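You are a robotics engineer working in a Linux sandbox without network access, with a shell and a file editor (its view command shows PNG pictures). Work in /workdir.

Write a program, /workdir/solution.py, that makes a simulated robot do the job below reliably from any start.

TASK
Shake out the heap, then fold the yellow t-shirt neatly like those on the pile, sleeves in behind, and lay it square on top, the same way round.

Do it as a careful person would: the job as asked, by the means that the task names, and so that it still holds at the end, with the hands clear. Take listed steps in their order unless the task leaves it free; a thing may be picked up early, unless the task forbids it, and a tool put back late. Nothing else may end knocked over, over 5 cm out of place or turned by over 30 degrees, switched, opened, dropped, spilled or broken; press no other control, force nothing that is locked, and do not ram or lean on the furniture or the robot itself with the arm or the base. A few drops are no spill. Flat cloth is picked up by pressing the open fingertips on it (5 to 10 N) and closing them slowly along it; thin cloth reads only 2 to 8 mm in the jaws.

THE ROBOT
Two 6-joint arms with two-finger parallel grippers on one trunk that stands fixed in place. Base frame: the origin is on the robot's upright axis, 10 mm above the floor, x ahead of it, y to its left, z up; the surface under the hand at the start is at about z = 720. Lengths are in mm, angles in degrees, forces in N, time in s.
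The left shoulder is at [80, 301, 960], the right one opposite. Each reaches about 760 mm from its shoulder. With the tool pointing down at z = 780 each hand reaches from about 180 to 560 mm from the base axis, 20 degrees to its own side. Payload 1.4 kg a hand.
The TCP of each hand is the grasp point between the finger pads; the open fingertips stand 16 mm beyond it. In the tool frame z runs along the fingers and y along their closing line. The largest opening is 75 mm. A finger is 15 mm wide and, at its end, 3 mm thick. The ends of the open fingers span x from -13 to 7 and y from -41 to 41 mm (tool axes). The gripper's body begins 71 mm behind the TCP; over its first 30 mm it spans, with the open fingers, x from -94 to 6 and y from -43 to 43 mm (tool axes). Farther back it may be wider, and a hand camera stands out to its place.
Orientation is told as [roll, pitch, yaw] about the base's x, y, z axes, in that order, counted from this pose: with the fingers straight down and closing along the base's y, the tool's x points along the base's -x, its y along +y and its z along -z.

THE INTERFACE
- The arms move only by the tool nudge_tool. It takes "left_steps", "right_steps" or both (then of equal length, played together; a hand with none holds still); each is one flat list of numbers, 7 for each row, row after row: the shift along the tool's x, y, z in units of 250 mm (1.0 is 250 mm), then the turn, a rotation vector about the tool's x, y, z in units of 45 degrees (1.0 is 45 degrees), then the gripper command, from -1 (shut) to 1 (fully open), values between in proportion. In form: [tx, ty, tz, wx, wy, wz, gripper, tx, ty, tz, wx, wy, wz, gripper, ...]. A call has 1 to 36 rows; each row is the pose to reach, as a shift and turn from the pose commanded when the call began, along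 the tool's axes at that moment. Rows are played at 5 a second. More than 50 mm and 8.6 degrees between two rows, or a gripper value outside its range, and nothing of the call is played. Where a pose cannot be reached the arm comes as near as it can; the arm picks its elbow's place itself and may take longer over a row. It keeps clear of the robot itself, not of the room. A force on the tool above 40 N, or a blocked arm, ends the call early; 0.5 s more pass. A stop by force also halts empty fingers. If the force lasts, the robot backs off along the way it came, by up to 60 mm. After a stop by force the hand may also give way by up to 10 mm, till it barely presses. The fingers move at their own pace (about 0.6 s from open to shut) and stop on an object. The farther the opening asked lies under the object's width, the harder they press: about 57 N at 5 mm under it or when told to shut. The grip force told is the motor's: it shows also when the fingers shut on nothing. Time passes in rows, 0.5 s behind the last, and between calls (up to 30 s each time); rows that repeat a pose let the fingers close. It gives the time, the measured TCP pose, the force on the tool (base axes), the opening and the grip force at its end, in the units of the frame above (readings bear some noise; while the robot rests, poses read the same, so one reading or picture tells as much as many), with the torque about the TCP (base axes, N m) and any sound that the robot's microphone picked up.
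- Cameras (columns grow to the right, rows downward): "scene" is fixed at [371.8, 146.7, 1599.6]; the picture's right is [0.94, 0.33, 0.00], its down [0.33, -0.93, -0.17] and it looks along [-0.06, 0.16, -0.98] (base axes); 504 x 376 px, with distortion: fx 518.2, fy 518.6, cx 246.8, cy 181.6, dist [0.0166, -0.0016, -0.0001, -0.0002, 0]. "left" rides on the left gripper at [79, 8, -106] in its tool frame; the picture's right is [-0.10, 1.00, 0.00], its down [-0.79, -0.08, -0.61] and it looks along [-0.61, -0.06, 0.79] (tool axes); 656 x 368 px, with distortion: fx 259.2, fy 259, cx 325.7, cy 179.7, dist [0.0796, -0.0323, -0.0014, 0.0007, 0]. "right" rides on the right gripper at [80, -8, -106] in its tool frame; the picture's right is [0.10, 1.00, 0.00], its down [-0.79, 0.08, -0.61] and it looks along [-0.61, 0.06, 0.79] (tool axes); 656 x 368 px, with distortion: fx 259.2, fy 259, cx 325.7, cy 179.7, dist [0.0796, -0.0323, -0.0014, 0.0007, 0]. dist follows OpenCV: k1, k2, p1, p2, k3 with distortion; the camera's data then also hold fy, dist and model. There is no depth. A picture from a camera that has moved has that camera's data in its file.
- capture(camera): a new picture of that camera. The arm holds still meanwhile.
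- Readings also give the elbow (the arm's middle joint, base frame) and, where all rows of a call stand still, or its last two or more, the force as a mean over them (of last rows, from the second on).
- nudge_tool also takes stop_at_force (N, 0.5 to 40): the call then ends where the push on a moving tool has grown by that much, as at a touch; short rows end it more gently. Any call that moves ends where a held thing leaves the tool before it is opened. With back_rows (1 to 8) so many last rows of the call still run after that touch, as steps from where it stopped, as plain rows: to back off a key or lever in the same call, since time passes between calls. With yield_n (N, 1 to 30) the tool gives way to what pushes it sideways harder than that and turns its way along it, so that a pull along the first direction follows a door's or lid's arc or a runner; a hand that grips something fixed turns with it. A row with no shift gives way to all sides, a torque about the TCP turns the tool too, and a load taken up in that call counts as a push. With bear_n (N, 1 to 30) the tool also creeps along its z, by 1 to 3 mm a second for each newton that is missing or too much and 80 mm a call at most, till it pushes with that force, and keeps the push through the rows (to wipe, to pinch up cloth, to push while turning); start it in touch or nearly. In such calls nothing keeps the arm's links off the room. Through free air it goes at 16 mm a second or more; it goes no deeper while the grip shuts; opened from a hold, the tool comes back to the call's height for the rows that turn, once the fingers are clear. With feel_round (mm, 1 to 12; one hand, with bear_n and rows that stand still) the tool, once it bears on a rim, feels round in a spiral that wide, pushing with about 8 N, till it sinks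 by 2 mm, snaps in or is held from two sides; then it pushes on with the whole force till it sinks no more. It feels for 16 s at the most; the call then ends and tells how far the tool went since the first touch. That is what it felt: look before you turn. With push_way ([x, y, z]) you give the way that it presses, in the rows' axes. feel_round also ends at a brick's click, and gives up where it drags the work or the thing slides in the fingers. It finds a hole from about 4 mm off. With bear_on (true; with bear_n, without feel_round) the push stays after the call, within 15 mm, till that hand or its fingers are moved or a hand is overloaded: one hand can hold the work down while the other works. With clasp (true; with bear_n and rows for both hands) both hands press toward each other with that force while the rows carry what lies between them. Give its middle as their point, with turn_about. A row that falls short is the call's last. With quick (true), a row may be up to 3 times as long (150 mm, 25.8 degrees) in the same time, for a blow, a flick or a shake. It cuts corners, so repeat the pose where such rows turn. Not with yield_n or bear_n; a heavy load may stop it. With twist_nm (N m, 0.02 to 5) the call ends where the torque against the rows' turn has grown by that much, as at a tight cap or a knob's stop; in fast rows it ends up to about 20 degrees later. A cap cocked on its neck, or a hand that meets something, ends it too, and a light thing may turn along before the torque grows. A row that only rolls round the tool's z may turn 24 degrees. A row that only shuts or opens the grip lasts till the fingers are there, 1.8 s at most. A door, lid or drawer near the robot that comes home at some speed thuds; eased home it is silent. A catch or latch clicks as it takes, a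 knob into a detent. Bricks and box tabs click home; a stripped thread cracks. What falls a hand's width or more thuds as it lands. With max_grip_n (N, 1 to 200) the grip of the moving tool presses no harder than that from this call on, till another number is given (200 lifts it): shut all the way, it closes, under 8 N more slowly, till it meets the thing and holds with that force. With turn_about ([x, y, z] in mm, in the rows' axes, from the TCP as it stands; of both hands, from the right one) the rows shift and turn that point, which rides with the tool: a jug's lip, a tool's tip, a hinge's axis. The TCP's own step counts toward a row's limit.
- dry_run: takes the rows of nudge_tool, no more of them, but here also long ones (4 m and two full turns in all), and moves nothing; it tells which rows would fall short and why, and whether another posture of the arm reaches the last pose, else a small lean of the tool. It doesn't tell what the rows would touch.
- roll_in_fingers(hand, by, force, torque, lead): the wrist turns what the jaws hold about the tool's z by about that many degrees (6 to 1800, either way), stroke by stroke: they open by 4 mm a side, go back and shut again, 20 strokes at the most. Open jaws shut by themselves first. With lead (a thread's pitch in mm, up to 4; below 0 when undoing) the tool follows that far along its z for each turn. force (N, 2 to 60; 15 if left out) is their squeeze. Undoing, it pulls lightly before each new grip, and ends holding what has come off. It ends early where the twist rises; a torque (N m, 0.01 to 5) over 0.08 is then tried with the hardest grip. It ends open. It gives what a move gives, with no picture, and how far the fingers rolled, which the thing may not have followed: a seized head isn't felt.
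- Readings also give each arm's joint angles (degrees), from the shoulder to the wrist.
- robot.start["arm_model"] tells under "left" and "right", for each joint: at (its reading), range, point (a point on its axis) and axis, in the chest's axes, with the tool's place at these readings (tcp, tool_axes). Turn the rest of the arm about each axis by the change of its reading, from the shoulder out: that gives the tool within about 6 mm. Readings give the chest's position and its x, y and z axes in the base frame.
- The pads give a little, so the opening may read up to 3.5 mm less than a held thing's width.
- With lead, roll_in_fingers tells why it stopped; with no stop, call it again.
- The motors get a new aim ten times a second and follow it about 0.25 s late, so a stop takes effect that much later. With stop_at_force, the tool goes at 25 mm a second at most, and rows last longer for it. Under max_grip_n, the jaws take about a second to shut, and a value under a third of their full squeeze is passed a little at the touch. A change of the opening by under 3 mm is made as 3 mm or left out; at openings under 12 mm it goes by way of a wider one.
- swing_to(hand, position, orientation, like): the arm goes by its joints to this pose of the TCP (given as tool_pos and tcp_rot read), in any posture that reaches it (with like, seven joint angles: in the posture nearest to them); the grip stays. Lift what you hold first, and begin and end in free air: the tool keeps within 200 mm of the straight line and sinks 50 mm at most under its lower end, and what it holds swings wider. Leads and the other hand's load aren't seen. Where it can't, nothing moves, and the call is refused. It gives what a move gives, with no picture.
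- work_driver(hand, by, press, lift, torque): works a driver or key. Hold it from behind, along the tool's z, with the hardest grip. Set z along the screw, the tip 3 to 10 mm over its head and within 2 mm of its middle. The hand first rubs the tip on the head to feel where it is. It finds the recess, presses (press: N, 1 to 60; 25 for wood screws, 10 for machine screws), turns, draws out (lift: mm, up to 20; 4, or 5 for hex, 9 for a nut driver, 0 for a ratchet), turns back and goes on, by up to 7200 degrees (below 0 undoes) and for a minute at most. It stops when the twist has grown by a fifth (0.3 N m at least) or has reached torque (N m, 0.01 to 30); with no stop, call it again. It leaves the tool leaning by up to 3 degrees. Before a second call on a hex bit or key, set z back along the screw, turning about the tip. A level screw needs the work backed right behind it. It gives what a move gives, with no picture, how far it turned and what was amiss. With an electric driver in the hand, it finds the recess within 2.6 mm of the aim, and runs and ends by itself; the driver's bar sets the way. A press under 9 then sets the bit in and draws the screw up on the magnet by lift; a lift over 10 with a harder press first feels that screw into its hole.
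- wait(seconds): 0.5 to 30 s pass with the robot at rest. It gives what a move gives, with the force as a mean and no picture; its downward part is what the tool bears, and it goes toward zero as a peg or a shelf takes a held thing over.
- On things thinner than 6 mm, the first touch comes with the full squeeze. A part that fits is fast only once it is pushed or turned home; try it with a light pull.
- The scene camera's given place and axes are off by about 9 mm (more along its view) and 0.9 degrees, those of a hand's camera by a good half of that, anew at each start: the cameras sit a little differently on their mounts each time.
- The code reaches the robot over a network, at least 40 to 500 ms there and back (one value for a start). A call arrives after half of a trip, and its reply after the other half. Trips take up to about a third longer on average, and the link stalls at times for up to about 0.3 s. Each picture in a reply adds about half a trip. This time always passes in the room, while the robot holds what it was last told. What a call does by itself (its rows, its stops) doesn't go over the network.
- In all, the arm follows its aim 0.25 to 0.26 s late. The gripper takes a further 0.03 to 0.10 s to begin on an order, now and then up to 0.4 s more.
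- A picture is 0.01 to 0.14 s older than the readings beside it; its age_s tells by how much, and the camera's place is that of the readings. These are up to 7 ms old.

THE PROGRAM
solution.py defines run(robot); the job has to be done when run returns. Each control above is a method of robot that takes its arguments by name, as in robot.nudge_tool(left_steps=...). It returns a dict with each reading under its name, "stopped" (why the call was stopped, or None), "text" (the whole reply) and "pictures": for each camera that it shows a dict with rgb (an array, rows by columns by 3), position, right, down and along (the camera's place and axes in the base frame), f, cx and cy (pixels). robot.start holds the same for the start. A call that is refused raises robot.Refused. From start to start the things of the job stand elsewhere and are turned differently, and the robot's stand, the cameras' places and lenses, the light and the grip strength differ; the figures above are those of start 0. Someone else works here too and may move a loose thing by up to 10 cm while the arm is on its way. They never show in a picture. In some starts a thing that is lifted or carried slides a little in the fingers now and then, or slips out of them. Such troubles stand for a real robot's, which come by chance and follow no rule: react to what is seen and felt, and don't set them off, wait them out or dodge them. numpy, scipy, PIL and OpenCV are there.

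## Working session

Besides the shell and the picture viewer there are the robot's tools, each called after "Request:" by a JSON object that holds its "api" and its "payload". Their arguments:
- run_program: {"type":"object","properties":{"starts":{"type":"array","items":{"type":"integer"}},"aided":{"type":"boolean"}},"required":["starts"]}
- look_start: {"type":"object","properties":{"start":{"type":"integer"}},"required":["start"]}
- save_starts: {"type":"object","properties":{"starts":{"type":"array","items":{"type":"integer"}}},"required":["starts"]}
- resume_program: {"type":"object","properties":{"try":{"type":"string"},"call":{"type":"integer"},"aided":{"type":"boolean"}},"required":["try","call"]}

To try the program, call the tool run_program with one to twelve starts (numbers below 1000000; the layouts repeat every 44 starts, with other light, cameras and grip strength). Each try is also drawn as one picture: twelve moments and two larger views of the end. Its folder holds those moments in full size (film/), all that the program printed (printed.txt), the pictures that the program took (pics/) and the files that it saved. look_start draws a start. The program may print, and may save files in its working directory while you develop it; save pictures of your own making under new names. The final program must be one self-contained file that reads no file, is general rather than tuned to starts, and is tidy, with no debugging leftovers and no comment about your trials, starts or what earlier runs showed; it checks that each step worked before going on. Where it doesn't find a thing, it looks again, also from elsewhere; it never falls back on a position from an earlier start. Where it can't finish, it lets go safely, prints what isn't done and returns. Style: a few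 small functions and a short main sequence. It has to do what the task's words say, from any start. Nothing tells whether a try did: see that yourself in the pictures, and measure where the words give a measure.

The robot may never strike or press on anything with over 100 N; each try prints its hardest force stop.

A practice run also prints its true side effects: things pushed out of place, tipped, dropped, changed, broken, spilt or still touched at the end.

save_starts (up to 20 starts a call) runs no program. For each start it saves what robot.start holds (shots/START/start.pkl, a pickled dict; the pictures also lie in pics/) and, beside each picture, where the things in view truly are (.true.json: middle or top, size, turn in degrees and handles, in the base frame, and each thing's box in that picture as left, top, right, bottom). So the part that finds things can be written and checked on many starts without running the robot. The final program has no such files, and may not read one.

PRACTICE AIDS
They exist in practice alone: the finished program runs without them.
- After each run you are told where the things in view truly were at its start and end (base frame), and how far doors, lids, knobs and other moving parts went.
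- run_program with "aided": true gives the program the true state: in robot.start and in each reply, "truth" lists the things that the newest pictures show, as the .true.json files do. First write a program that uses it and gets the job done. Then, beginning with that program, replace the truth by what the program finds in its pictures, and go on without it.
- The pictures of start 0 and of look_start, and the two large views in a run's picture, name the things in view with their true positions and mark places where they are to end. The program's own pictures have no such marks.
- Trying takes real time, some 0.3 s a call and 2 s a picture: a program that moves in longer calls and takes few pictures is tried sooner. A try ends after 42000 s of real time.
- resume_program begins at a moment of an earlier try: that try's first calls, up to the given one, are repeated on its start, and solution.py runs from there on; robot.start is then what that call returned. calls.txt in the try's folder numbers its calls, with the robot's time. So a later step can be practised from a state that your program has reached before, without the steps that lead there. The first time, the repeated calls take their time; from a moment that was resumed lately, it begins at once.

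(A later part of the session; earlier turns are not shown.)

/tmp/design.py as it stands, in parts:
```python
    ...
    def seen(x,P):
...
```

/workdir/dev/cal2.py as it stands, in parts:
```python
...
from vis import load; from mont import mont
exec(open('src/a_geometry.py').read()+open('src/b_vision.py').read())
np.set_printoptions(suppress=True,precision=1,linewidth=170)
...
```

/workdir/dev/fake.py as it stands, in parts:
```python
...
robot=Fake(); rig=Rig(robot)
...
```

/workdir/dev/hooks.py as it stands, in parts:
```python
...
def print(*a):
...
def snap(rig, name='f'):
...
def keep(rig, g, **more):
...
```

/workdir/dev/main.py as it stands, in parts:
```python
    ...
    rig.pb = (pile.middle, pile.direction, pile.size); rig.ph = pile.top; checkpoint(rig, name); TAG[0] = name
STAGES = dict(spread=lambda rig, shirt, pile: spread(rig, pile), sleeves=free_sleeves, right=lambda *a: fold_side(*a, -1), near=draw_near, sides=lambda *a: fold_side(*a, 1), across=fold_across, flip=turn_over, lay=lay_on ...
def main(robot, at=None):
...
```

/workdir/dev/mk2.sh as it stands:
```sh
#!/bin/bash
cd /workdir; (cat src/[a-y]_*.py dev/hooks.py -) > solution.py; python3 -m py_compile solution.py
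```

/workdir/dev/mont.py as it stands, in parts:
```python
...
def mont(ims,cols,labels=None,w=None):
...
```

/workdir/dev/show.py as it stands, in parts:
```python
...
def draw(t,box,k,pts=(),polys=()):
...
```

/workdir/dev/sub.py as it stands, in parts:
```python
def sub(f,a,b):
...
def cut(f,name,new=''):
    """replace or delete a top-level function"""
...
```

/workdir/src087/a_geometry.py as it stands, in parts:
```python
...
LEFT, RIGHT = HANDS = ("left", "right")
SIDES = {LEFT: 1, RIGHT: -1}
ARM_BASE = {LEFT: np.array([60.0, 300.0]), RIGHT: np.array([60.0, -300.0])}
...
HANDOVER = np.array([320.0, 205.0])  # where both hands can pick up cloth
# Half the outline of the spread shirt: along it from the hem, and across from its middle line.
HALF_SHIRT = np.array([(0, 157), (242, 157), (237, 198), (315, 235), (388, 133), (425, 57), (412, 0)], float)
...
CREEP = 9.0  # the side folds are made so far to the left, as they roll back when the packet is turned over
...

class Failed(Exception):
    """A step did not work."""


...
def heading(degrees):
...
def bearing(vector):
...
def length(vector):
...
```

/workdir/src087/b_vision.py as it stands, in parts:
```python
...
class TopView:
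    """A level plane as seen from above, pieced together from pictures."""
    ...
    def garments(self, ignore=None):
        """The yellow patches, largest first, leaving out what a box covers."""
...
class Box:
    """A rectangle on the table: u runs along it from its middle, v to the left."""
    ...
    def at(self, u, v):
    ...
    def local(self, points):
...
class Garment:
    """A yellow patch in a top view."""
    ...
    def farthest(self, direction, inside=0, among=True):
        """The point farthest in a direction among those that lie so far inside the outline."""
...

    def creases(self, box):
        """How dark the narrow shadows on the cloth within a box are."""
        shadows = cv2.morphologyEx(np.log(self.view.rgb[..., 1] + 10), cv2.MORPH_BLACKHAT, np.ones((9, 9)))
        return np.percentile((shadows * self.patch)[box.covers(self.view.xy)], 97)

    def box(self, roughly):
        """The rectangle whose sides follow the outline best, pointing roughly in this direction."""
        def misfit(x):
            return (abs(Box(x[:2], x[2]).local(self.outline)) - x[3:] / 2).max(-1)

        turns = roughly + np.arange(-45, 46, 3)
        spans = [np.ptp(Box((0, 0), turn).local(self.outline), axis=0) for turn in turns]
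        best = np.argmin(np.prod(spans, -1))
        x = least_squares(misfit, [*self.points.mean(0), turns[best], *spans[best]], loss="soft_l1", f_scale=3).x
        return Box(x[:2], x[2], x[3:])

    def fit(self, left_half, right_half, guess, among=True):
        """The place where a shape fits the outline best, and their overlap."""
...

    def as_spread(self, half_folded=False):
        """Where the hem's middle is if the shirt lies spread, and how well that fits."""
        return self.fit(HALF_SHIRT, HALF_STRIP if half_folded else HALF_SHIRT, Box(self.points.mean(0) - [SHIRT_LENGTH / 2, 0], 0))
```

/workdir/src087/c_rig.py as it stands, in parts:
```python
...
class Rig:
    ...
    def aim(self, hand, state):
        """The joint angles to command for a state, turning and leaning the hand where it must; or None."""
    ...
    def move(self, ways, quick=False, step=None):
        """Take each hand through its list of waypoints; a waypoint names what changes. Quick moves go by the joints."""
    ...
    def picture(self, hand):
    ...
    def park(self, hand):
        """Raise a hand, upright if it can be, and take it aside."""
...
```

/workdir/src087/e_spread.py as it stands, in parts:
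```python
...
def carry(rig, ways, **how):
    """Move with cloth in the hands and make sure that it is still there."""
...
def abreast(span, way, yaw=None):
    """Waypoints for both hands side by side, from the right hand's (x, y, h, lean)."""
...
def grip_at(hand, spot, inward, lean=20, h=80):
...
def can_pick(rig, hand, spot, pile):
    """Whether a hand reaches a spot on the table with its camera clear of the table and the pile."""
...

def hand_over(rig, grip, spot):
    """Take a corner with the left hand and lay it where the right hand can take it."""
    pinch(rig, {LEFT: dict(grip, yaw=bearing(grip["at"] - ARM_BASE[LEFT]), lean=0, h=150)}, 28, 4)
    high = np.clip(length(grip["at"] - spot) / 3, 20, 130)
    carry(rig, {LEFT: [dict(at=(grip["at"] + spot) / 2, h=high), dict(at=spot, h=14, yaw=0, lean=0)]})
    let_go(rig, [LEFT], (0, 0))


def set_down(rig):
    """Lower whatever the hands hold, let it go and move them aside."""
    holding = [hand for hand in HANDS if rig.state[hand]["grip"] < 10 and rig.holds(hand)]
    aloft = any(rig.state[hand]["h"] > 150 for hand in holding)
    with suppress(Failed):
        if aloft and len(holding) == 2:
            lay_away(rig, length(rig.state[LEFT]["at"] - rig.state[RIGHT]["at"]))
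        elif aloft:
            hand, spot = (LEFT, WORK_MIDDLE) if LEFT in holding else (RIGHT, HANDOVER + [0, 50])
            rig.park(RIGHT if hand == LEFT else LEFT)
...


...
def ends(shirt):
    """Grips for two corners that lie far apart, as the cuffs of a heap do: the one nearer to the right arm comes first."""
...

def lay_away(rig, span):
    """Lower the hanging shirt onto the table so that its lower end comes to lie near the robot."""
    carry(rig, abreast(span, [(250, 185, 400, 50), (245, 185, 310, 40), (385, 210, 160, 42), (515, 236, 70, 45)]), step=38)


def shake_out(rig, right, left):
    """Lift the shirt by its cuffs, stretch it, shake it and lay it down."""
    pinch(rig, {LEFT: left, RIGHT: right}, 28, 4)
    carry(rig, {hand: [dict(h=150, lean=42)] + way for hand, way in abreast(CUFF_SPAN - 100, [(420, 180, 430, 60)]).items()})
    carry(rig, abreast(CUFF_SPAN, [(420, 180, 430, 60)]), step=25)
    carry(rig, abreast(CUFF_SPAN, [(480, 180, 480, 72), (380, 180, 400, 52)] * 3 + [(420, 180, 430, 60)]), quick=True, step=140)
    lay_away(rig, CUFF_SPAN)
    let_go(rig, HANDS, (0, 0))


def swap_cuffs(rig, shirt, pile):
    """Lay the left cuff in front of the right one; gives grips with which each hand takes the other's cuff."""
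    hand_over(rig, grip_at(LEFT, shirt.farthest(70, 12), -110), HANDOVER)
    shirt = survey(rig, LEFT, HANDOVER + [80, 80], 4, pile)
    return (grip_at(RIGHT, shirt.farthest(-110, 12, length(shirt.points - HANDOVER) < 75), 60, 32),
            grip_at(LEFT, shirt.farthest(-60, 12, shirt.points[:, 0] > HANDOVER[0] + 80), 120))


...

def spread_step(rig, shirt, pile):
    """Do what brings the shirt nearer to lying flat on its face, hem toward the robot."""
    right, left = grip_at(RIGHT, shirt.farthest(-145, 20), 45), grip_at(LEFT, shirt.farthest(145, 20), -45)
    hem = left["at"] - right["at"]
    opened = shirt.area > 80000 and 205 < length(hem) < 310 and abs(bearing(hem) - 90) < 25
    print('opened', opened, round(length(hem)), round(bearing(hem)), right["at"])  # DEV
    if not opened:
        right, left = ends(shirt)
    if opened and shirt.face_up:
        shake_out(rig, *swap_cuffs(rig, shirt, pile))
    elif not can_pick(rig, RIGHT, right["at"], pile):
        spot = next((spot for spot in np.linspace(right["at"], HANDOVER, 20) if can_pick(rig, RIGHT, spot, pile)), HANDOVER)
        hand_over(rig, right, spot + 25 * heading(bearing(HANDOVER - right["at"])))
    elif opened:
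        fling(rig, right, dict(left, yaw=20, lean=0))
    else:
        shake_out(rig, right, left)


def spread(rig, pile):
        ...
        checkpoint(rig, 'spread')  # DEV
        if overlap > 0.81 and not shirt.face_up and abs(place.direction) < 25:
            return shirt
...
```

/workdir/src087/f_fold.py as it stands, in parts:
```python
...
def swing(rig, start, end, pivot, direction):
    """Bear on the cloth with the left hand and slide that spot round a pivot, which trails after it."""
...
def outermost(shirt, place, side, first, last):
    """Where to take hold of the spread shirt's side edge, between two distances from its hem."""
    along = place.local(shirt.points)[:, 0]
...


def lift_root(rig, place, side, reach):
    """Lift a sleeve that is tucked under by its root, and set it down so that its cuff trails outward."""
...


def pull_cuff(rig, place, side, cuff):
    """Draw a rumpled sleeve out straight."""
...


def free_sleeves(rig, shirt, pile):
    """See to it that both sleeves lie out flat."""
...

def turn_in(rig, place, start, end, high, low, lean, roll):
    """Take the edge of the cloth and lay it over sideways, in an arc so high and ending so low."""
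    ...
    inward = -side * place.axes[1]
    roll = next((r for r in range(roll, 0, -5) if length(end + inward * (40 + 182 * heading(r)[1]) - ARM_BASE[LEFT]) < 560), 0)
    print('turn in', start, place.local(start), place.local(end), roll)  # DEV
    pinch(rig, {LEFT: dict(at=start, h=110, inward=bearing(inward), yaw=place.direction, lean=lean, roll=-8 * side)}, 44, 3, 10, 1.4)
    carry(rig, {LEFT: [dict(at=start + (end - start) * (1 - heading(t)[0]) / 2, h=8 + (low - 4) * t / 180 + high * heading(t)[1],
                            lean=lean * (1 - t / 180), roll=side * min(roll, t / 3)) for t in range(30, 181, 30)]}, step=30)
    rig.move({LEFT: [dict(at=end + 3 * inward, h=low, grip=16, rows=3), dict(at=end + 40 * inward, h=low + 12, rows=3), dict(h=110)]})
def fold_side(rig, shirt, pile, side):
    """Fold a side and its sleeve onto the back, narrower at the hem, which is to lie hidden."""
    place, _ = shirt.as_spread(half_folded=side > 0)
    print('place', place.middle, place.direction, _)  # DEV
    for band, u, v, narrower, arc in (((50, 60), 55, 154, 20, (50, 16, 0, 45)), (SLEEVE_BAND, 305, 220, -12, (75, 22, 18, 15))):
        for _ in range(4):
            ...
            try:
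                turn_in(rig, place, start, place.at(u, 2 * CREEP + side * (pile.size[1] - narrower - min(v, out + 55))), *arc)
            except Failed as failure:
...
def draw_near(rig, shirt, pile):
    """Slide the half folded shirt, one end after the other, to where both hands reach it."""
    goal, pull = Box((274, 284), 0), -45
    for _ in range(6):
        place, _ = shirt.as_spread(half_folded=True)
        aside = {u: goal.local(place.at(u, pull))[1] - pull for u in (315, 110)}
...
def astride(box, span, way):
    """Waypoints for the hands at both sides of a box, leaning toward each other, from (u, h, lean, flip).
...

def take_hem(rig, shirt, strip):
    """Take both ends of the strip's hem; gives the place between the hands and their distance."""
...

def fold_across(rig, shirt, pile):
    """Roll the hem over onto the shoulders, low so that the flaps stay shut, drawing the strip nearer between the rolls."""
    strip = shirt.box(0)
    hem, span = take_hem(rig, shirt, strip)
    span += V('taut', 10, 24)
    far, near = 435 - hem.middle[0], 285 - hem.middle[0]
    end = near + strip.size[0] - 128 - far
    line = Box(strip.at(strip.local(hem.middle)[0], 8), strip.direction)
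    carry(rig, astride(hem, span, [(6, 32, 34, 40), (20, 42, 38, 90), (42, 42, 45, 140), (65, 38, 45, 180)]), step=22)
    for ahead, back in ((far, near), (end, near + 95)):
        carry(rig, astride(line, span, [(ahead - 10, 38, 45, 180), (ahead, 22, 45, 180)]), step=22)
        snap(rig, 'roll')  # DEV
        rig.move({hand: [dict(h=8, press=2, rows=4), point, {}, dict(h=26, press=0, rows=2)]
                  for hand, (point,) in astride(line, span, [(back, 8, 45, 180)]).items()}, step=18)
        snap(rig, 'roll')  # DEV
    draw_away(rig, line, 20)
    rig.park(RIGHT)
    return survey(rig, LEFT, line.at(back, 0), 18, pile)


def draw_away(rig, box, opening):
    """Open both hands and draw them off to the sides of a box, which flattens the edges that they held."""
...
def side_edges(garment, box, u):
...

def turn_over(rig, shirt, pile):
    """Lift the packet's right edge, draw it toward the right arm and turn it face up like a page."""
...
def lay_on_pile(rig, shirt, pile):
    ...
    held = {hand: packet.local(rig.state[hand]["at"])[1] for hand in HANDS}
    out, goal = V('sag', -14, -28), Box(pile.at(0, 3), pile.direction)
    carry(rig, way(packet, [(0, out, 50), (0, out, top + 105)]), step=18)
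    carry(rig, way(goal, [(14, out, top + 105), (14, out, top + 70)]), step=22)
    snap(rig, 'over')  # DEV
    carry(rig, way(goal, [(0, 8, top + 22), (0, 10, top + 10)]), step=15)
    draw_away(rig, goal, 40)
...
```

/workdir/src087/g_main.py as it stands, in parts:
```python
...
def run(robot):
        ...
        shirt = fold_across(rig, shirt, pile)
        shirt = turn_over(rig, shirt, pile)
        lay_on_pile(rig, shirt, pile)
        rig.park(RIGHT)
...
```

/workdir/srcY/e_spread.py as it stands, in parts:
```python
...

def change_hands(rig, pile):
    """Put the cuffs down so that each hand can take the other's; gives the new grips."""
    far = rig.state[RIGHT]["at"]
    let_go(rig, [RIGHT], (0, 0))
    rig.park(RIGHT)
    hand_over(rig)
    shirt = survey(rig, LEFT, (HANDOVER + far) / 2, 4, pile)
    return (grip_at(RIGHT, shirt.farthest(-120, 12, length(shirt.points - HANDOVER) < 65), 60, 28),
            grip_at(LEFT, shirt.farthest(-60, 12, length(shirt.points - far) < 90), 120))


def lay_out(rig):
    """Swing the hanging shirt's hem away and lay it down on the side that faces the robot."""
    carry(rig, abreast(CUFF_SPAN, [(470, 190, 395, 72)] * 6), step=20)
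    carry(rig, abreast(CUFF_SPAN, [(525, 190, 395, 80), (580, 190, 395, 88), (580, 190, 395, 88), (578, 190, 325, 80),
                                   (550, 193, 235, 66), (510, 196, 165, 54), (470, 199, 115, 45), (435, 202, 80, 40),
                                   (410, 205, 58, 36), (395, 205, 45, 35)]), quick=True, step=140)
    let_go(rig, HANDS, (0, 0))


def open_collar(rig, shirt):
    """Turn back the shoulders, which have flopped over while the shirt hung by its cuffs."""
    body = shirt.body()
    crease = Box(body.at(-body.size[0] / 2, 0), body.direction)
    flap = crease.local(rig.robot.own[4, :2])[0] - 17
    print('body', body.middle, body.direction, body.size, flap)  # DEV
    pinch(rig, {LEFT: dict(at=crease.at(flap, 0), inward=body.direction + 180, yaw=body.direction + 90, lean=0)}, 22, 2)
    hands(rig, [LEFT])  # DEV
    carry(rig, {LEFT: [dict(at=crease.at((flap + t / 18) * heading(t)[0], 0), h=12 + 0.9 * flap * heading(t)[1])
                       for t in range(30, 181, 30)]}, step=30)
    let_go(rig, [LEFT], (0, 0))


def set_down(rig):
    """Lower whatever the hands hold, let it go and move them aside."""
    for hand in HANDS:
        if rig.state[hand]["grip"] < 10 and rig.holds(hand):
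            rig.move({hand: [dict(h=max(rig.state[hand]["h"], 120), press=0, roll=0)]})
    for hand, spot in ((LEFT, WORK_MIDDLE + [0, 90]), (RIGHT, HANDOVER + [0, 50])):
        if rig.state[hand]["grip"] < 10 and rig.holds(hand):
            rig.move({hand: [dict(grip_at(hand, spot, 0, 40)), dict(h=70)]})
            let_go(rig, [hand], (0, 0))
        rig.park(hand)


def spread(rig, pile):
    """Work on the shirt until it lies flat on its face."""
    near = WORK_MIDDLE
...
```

View /workdir/view/a.png

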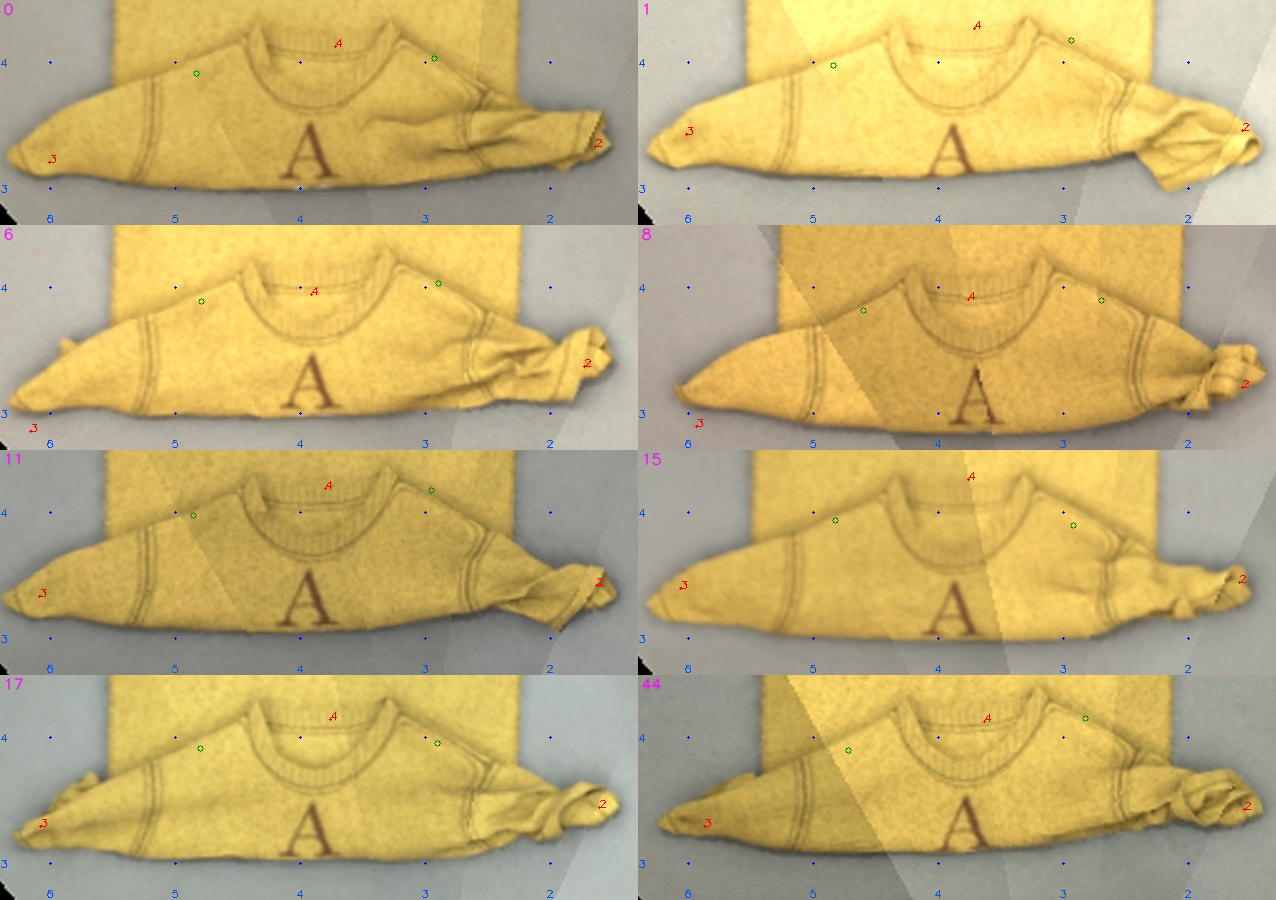

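```bash
cd /workdir && python3 - <<'E'
import sys,re; sys.path.insert(0,'dev')
from sub import sub,cut
print(open('dev/sub.py').read())
E
```

```text
def sub(f,a,b):
    f='/workdir/'+f; s=open(f).read(); assert s.count(a)==1,(f,a,s.count(a)); open(f,'w').write(s.replace(a,b))
def cut(f,name,new=''):
    """replace or delete a top-level function"""
    import re
    s=open(f).read(); m=re.search(r'^def '+name+r'\(.*?(?=^def |^# ---|\Z)',s,re.S|re.M)
    s=s[:m.start()]+(new.strip('\n')+'\n\n\n' if new else '')+s[m.end():]; open(f,'w').write(s.rstrip()+'\n\n')
```

```bash
cd /workdir && python3 - <<'E'
import sys,re; sys.path.insert(0,'dev')
from sub import sub,cut
A,B,S,F='src/a_geometry.py','src/b_vision.py','src/e_spread.py','src/f_fold.py'
s=open(A).read(); i=s.index('# Half the outline'); j=s.index('\n\nclass Failed')
open(A,'w').write(s[:i]+'''# Half the outline of the spread shirt: along it from the collar, and across from its middle line.
HALF_SHIRT = np.array([(13, 0), (0, 57), (37, 133), (110, 235), (188, 198), (183, 157), (425, 157)], float)
HALF_FLOPPED = np.array([(123, 0), (123, 120), (135, 235), (175, 235), (200, 157), (425, 157)], float)  # shoulders fallen over
HALF_STRIP = np.array([(13, 0), (0, 57), (15, 92), (425, 80)], float)  # side folded in
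SHIRT_LENGTH = HALF_SHIRT[:, 0].max()
CUFF_SPAN = 2 * HALF_SHIRT[:, 1].max() - 10
SHOULDER = 100.0  # the middle of a shoulder seam, from the middle line
BALANCE = -10.0  # where the packet is held, from its middle toward the collar
SLEEVE_BAND = (35, 195)  # between these distances from the collar lie the sleeves
SLEEVE_OUT = 205  # a sleeve that can be held so far from the middle line is not curled
'''+s[j:])
s=open(B).read(); i=s.index('    def creases'); j=s.index('    def box(')
s=s[:i]+'''    def darkest(self, lines):
        """Which of these lines, each a row of points, runs along the darkest narrow shadow."""
        shadows = cv2.morphologyEx(np.log(self.view.rgb[..., 1] + 10), cv2.MORPH_BLACKHAT, np.ones((11, 11)))
        cells = (np.asarray(lines) - self.view.low) / self.view.cell
        return ndimage.map_coordinates(shadows, np.moveaxis(cells, -1, 0), order=1).mean(-1).argmax()

'''+s[j:]
s=s[:s.index('    def as_spread')]+'''    def as_spread(self, left_half=HALF_SHIRT, right_half=HALF_SHIRT):
        """Where the shirt begins if it lies spread with its collar toward the robot, and how well that fits."""
        return self.fit(left_half, right_half, Box((self.points[:, 0].max() - SHIRT_LENGTH, self.points[:, 1].mean()), 0))

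'''
open(B,'w').write(s)
cut(S,'hand_over','''
def hand_over(rig, spot):
    """Lay what the left hand holds where the right hand can take it."""
    start = rig.state[LEFT]["at"]
    high = np.clip(length(start - spot) / 3, 20, 130)
    carry(rig, {LEFT: [dict(at=(start + spot) / 2, h=high), dict(at=spot, h=14, yaw=0, lean=0)]})
    let_go(rig, [LEFT])
''')
cut(S,'let_go','''
def let_go(rig, hands):
    rig.move({hand: [dict(grip=35, h=rig.state[hand]["h"] + 2, rows=3), dict(h=rig.state[hand]["h"] + 60)] for hand in hands})
''')
cut(S,'lay_away','''
def lay_away(rig, span):
    """Lower the hanging shirt onto the table with the side that faces the robot up."""
    carry(rig, abreast(span, [(250, 230, 400, 50), (245, 240, 310, 40), (390, 255, 160, 45), (500, 265, 60, 50)]), step=38)
''')
cut(S,'shake_out','''
def shake_out(rig, right, left):
    """Lift the shirt by its cuffs, stretch it and shake it."""
    pinch(rig, {LEFT: left, RIGHT: right}, 28, 4)
    carry(rig, {hand: [dict(h=150, lean=42)] + way for hand, way in abreast(CUFF_SPAN - 100, [(420, 180, 430, 60)]).items()})
    carry(rig, abreast(CUFF_SPAN, [(420, 180, 430, 60)]), step=25)
    carry(rig, abreast(CUFF_SPAN, [(480, 180, 480, 72), (380, 180, 400, 52)] * 3 + [(420, 180, 430, 60)]), quick=True, step=140)


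def faces_robot(rig):
    """Whether the hanging shirt has its print on the robot's side."""
    lay_away(rig, CUFF_SPAN)
    carry(rig, {LEFT: [dict(at=(445, 650), h=130, yaw=0, lean=10), {}]})
    view = TopView([rig.picture(LEFT)], rig.table + 15)
    for patch in view.garments(): keep(rig, Garment(view, patch))  # DEV
    return any(Garment(view, patch).face_up for patch in view.garments()[:1])
''')
cut(S,'swap_cuffs','''
def change_hands(rig, pile):
    """Put the cuffs down so that each hand can take the other's; gives the new grips."""
    let_go(rig, [RIGHT])
    rig.park(RIGHT)
    hand_over(rig, HANDOVER)
    shirt = survey(rig, LEFT, HANDOVER + [80, 80], 4, pile)
    return (grip_at(RIGHT, shirt.farthest(-110, 12, length(shirt.points - HANDOVER) < 75), 60, 32),
            grip_at(LEFT, shirt.farthest(-60, 12, shirt.points[:, 0] > HANDOVER[0] + 80), 120))
''')
cut(S,'fling','''
def lay_out(rig):
    """Swing the hanging shirt's hem away and lay it down on the side that faces the robot."""
    carry(rig, abreast(CUFF_SPAN, [(470, 155, 395, 72)] * 6), step=20)
    carry(rig, abreast(CUFF_SPAN, [(525, 155, 395, 80), (580, 155, 395, 88), (580, 155, 395, 88), (578, 155, 325, 80),
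                                   (545, 155, 235, 66), (495, 155, 165, 54), (445, 155, 115, 45), (397, 155, 82, 40),
                                   (352, 153, 62, 36), (313, 152, 54, 30)]), quick=True, step=140)
    let_go(rig, HANDS)


def open_shoulders(rig, shirt):
    """Turn back the shoulders, which have flopped over while the shirt hung by its cuffs."""
    place, _ = shirt.as_spread(HALF_FLOPPED, HALF_FLOPPED)
    along, across = place.local(shirt.points).T
    middle = along[abs(across) < 60]
    crease, seams = middle.min(), middle.min() + SHIRT_LENGTH - np.ptp(middle) + np.arange(-45, 0)
    grips, ways = {}, {}
    for hand, side in SIDES.items():
        lines = [[place.at(u - 0.48 * v, side * (SHOULDER + v)) for v in range(-30, 35, 2)] for u in seams]
        flap = seams[shirt.darkest(lines)] - V('inset', 15, 19) - crease
        grips[hand] = dict(at=place.at(crease + flap, side * SHOULDER), h=80, inward=180, yaw=-62 * side, lean=25)
        print('flap', hand, round(crease), round(flap), grips[hand]["at"])  # DEV
        ways[hand] = [dict(at=place.at(crease + (flap + t / 20) * heading(t)[0], side * (SHOULDER + t / 30)), yaw=-side * (62 + t / 10),
                           h=12 + 0.8 * flap * heading(t)[1], roll=-side * t / 4.5) for t in range(30, 181, 30)]
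    pinch(rig, grips, 20, 1.8)
    if V('open', 'A', 'B') == 'A':
        carry(rig, ways, step=25)
        rig.move({hand: [dict(grip=25, rows=3), dict(h=45), dict(at=rig.state[hand]["at"] + [90, 0], h=130, roll=0)] for hand in HANDS})
    else:
        span = 2 * SHOULDER + 12
        carry(rig, abreast(span, [(350, 275, 120, 45), (350, 275, 250, 55), (290, 285, 480, 75)], 62))
        carry(rig, abreast(span, [(290, 285, 480, 75)] * 4))
        carry(rig, abreast(span, [(388, 280, 475, 80), (485, 272, 470, 86), (487, 272, 470, 86), (485, 272, 361, 75), (460, 275, 233, 62),
                                  (420, 280, 123, 45), (350, 285, 54, 38), (285, 290, 20, 30), (255, 290, 10, 28)], 62), quick=True, step=147)
        let_go(rig, HANDS)
''')
cut(S,'spread_step','''
def spread_step(rig, shirt, pile):
    """Do what brings the shirt nearer to lying flat on its face, collar toward the robot."""
    right, left = ends(shirt)
    place, overlap = shirt.as_spread(HALF_FLOPPED, HALF_FLOPPED)
    if overlap > 0.86 and not shirt.face_up and abs(place.direction) < 15:
        open_shoulders(rig, shirt)
        rig.opened = True  # DEV
    elif not can_pick(rig, RIGHT, right["at"], pile):
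        spot = next((spot for spot in np.linspace(right["at"], HANDOVER, 20) if can_pick(rig, RIGHT, spot, pile)), HANDOVER)
        pinch(rig, {LEFT: grip_at(LEFT, right["at"], right["inward"], 0, 150)}, 28, 4)
        hand_over(rig, spot + 25 * heading(bearing(HANDOVER - right["at"])))
    else:
        shake_out(rig, right, left)
        if not faces_robot(rig):
            shake_out(rig, *change_hands(rig, pile))
        lay_out(rig)
''')
sub(S,"        if overlap > 0.81","        if hasattr(rig, 'opened'): return shirt  # DEV\n        if overlap > 0.81")
cut(F,'lift_root'); cut(F,'pull_cuff')
cut(F,'free_sleeves','''
def draw_clear(rig, shirt, pile):
    """Slide the shirt away from the pile and the table's edge, which draws its right sleeve out straight."""
    place, _ = shirt.as_spread()
    shift = np.array([max(240 - place.middle[0], 0), 95])
    way = shift / length(shift)
    start = shirt.points.mean(0) + 95 * way
    swing(rig, start, start + shift, start - 1000 * way, place.direction)
    return survey(rig, LEFT, start, 4, pile)
''')
sub(F,"between two distances from its hem","between two distances from its collar")
sub(F,"shirt.as_spread(half_folded=side > 0)","shirt.as_spread(right_half=HALF_STRIP if side > 0 else HALF_SHIRT)")
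sub(F,"((50, 60), 55, 154, 20, (50, 16, 0, 45)), (SLEEVE_BAND, 305, 220, -12, (75, 22, 18, 15))","((360, 370), 365, 154, 16, (50, 16, 18, 40)), (SLEEVE_BAND, 120, 220, -16, (75, 22, 0, 40))")
sub(F,"2 * CREEP + ","")
sub(F,"""    roll = next((r for r in range(roll, 0, -5) if length(end + inward * (40 + 182 * heading(r)[1]) - ARM_BASE[LEFT]) < 560), 0)
""","""    last = dict(at=end + 45 * inward, h=low, yaw=place.direction, lean=lean, spin=0, grip=0, press=0)
    roll = next((r for r in range(roll, 0, -5) if rig.aim(LEFT, dict(last, roll=side * r)) is not None), 0)
""")
sub(F,"lean=lean * (1 - t / 180), roll","roll")
sub(F,"Box((274, 284), 0), -45","Box((250, 288), 0), -45")
sub(F,"shirt.as_spread(half_folded=True)","shirt.as_spread(right_half=HALF_STRIP)")
cut(F,'take_hem','''
def take_shoulders(rig, shirt, strip):
    """Take both shoulders of the strip; gives the place between the hands and their distance."""
    u, bite = 30 - strip.size[0] / 2, V('bite', 18, 26)
    left, right = side_edges(shirt, strip, u).values()
    held, span = Box(strip.at(u, (left + right) / 2), strip.direction), left - right - 2 * bite
    for hand, (point,) in astride(held, span, [(0, 130, 8, 0)]).items():
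        pinch(rig, {hand: dict(point, inward=point["yaw"])}, 2 * bite + 8, 3.2, 10, 1.4)
        rig.move({hand: [dict(lean=32, h=8)]})
    return held, span
''')
cut(F,'fold_across','''
def fold_across(rig, shirt, pile):
    """Roll the shoulders over beyond the hem, low so that the sleeves stay in, drawing the strip nearer between the rolls."""
    strip = shirt.box(0)
    held, span = take_shoulders(rig, shirt, strip)
    span += V('taut', 16, 28)
    far = 437 - held.middle[0]
    back = far - (strip.size[0] + 30 - far) / 2
    line = Box(strip.at(strip.local(held.middle)[0], 0), strip.direction)
    carry(rig, astride(held, span, [(6, 32, 34, 40), (20, 42, 38, 90), (42, 44, 45, 140), (65, 44, 45, 180)]), step=22)
    for _ in range(2):
        carry(rig, astride(line, span, [(far - 10, 42, 45, 180), (far, 22, 45, 180)]), step=22)
        snap(rig, 'roll')  # DEV
        rig.move({hand: [dict(h=8, press=2, rows=4), point, {}, dict(h=30, press=0, rows=2)]
                  for hand, (point,) in astride(line, span, [(back, 8, 45, 180)]).items()}, step=18)
        snap(rig, 'roll')  # DEV
    carry(rig, astride(line, span, [(far, 42, 45, 180), (far - 8, 12, 45, 180)]), step=22)
    draw_away(rig, line, 20)
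    rig.park(RIGHT)
    return survey(rig, LEFT, line.at(far - 90, 0), 18, pile)
''')
cut(F,'turn_over')
sub(F,"V('sag', -14, -28)","-28")
sub(F,"""    carry(rig, way(goal, [(14, out, top + 105), (14, out, top + 70)]), step=22)
    snap(rig, 'over')  # DEV
    carry(rig, way(goal, [(0, 8, top + 22), (0, 10, top + 10)]), step=15)""","""    over = V('over', 14, 50)
    carry(rig, way(goal, [(over, out, top + 105), (over, out, top + 75)]), step=22)
    snap(rig, 'over')  # DEV
    carry(rig, way(goal, [(over - 14, 4, top + 42), (0, 8, top + 22), (0, 10, top + 10)]), step=15)""")
sub('dev/main.py',"sleeves=free_sleeves","clear=draw_clear"); sub('dev/main.py',"flip=turn_over, ","")
sub('src/g_main.py',"free_sleeves","draw_clear"); sub('src/g_main.py',"        shirt = turn_over(rig, shirt, pile)\n","")
E
python3 dev/fake.py <<'E'
def load(f):
    t=pickle.load(open(f,'rb')); v=TopView([],730); v.rgb=np.roll(t['rgb'].astype(np.float32),(-11,-4),(0,1)); v.seen=t['seen']; t['rgb']=v.rgb.astype(np.uint8); t['shirt']=None; return t,Garment(v,np.roll(t['patch'],(-11,-4),(0,1)))
from show import draw; from mont import mont
def poly(b,L,R):
    v=TopView([],730); P=np.vstack([L,R[::-1]*[1,-1]]); m=np.zeros(v.seen.shape,np.uint8)
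    cv2.fillPoly(m,[np.array([(b.at(*p)-v.low)[::-1]/2 for p in P]).astype(np.int32)],1); return Garment(v,m>0)
_p=pinch; ims=[]
class Stop(Exception): pass
def pinch(rig,g,*a): ims.append(draw(t,[250,430,200,560],1,[x['at'] for x in g.values()])); raise Stop
V=lambda n,*o:o[0]
import builtins; print=lambda *a:0
for s in (0,1,3,4,5,6,8,11,15,17,44,45):
    t,g=load(sorted(glob.glob(f'runs/088_start{s}/*_laid.top'))[-1])
    with suppress(Stop): open_shoulders(rig,g)
cv2.imwrite('view/a.png',mont(ims,4,['']*12)); pinch=_p; print=builtins.print
t,g=load(sorted(glob.glob(f'runs/088_start15/*_laid.top'))[-1])
for k in (0,1):
    V=lambda n,*o:o[k]
    robot.verbose=0; rig.park(RIGHT); robot.verbose=1
    open_shoulders(rig,g)
robot.verbose=0; rig.park(RIGHT); pile=Box((380,-80),0,(212,179),42)
survey=lambda *a:poly(Box((240,470),0),HALF_SHIRT,HALF_SHIRT)
print('clear'); draw_clear(rig,poly(Box((160,380),0),HALF_SHIRT,HALF_SHIRT),pile)
robot.verbose=1
for side,b in ((-1,Box((240,475),0)),(1,Box((250,288),0))):
    turn_in(rig,b,b.at(365,140*side),b.at(365,9*side),50,16,18,40); turn_in(rig,b,b.at(120,215*side),b.at(120,-25*side),75,22,0,40)
print('across'); fold_across(rig,poly(Box((250,288),0),HALF_STRIP,HALF_STRIP),pile)
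E
```

```text
flap left 123 82 [360.2 479.3]
flap right 123 92 [367.4 279.2]
rows 11 gap 142@10 camh 95 camx 280 l [356. 488. 792.] lean 1..25 r [362. 268. 792.] lean 10..40
rows 17 gap 142@0 camh 39 camx 298 l [356. 488. 759.] lean 25..25 r [362. 268. 759.] lean 37..39
rows 12 gap 149@0 camh 59 camx 158 l [195. 497. 754.] lean 11..25 r [181. 265. 756.] lean 29..38
rows 10 gap 121@9 camh 61 camx 158 l [274. 497. 879.] lean 11..24 r [262. 265. 877.] lean 29..33
flap left 123 78 [356.2 479.4]
flap right 123 88 [363.4 279.2]
rows 11 gap 142@10 camh 95 camx 232 l [352. 488. 792.] lean 6..25 r [358. 268. 792.] lean 10..40
rows 17 gap 139@4 camh 41 camx 294 l [352. 488. 759.] lean 25..25 r [358. 268. 759.] lean 36..39
rows 21 gap 138@20 camh 71 camx 210 l [ 275.  491. 1221.] lean 27..75 r [ 282.  271. 1220.] lean 38..79
rows 4 gap 154@0 camh 435 camx 999 l [ 275.  491. 1221.] lean 75..75 r [ 284.  270. 1220.] lean 78..78
rows 12 gap 118@7 camh 77 camx 127 l [245. 504. 757.] lean 13..86 r [250. 280. 757.] lean 31..85
rows 14 gap 113@13 camh 78 camx 127 l [248. 499. 817.] lean 2..28 r [250. 280. 817.] lean 31..32
clear
turn in [605. 335.] [ 365. -140.] [365.  -9.] 40
rows 8 gap 523@3 camh 141 camx 463 l [597. 323. 795.] lean 9..18
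rows 18 gap 541@0 camh 81 camx 482 l [597. 333. 759.] lean 16..18
rows 11 gap 558@0 camh 63 camx 470 l [594. 474. 764.] lean 18..32
rows 8 gap 674@7 camh 61 camx 465 l [593. 513. 858.] lean 31..37
turn in [360. 260.] [ 120. -215.] [120.  25.] 40
rows 6 gap 465@5 camh 169 camx 278 l [357. 248. 794.] lean -0..27
rows 18 gap 465@0 camh 118 camx 275 l [357. 258. 758.] lean -1..-0
rows 15 gap 481@0 camh 118 camx 276 l [357. 510. 768.] lean -0..1
rows 8 gap 682@7 camh 118 camx 275 l [352. 549. 859.] lean 1..14
turn in [615. 428.] [365. 140.] [365.   9.] 40
rows 6 gap 523@1 camh 131 camx 488 l [606. 440. 795.] lean 5..26
rows 18 gap 623@0 camh 74 camx 487 l [607. 430. 759.] lean 19..23
rows 11 gap 509@10 camh 78 camx 496 l [607. 287. 764.] lean 18..23
rows 8 gap 476@7 camh 78 camx 491 l [606. 248. 859.] lean 23..25
turn in [370. 503.] [120. 215.] [120. -25.] 40
rows 6 gap 506@0 camh 169 camx 288 l [367. 515. 794.] lean -0..17
rows 18 gap 619@0 camh 116 camx 285 l [367. 505. 758.] lean -1..-0
rows 15 gap 431@14 camh 119 camx 288 l [367. 253. 768.] lean -0..-0
rows 8 gap 411@5 camh 120 camx 288 l [367. 213. 857.] lean -0..-0
across
rows 6 gap 464@0 camh 170 camx 204 l [283. 366. 795.] lean -3..10
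rows 20 gap 523@0 camh 120 camx 202 l [283. 356. 758.] lean -1..-0
rows 4 gap 542@0 camh 111 camx 204 l [283. 362. 752.] lean -0..-0
rows 12 gap 89@10 camh 170 camx 266 r [289. 210. 795.] lean 0..15
rows 20 gap 110@16 camh 101 camx 261 r [289. 220. 758.] lean 0..1
rows 4 gap 119@0 camh 111 camx 266 r [289. 214. 752.] lean 0..0
rows 26 gap 130@0 camh 91 camx 205 l [353. 379. 789.] lean -39..-4 r [348. 197. 785.] lean -0..39
rows 6 gap 160@0 camh 108 camx 288 l [440. 378. 768.] lean -20..-16 r [434. 197. 763.] lean -0..-0
rows 17 gap 160@16 camh 85 camx 204 l [292. 379. 773.] lean -20..-9 r [286. 197. 771.] lean -1..-0
rows 10 gap 160@0 camh 108 camx 224 l [440. 378. 768.] lean -20..-11 r [434. 197. 763.] lean -0..-0
rows 17 gap 160@16 camh 85 camx 204 l [292. 379. 773.] lean -20..-9 r [286. 197. 771.] lean -1..-0
rows 10 gap 160@0 camh 98 camx 225 l [432. 378. 758.] lean -20..-11 r [426. 197. 753.] lean -0..-0
rows 12 gap 162@0 camh 98 camx 347 l [432. 437. 843.] lean -19..-15 r [426. 139. 840.] lean -0..-0
rows 9 gap 284@0 camh 253 camx 999 r [ 284. -480.  987.] lean -0..18
```

View /workdir/view/a.png

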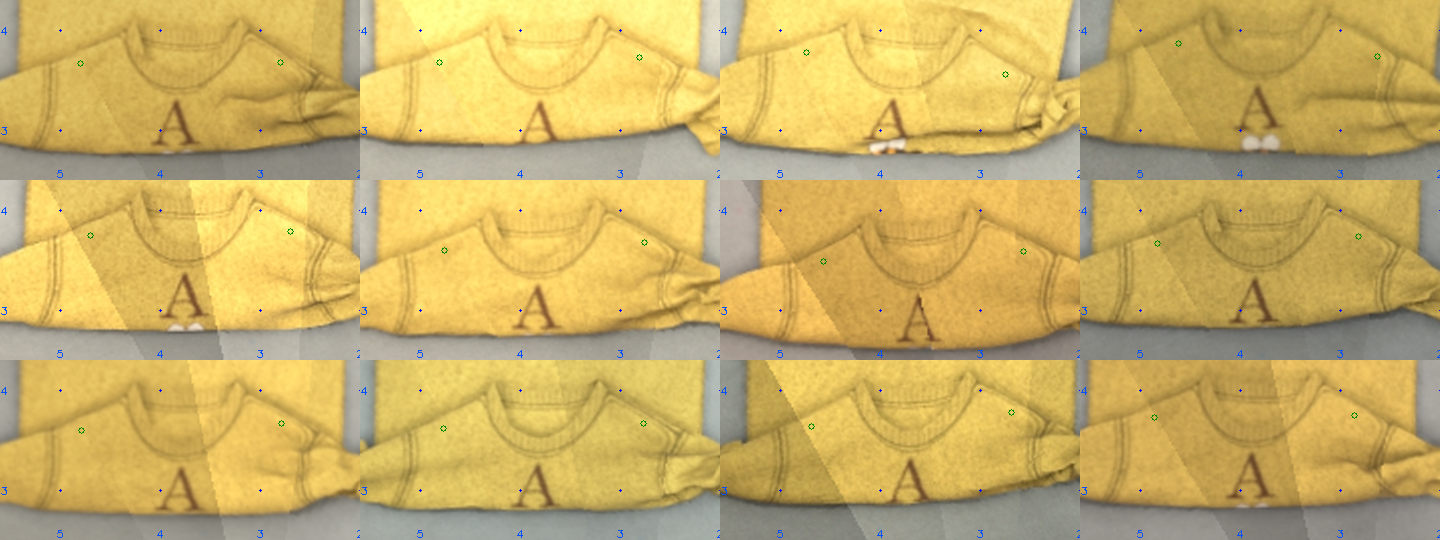

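```bash
cd /workdir && dev/mk2.sh < dev/main.py && cp -r src src089
```

```text
(no output)
```

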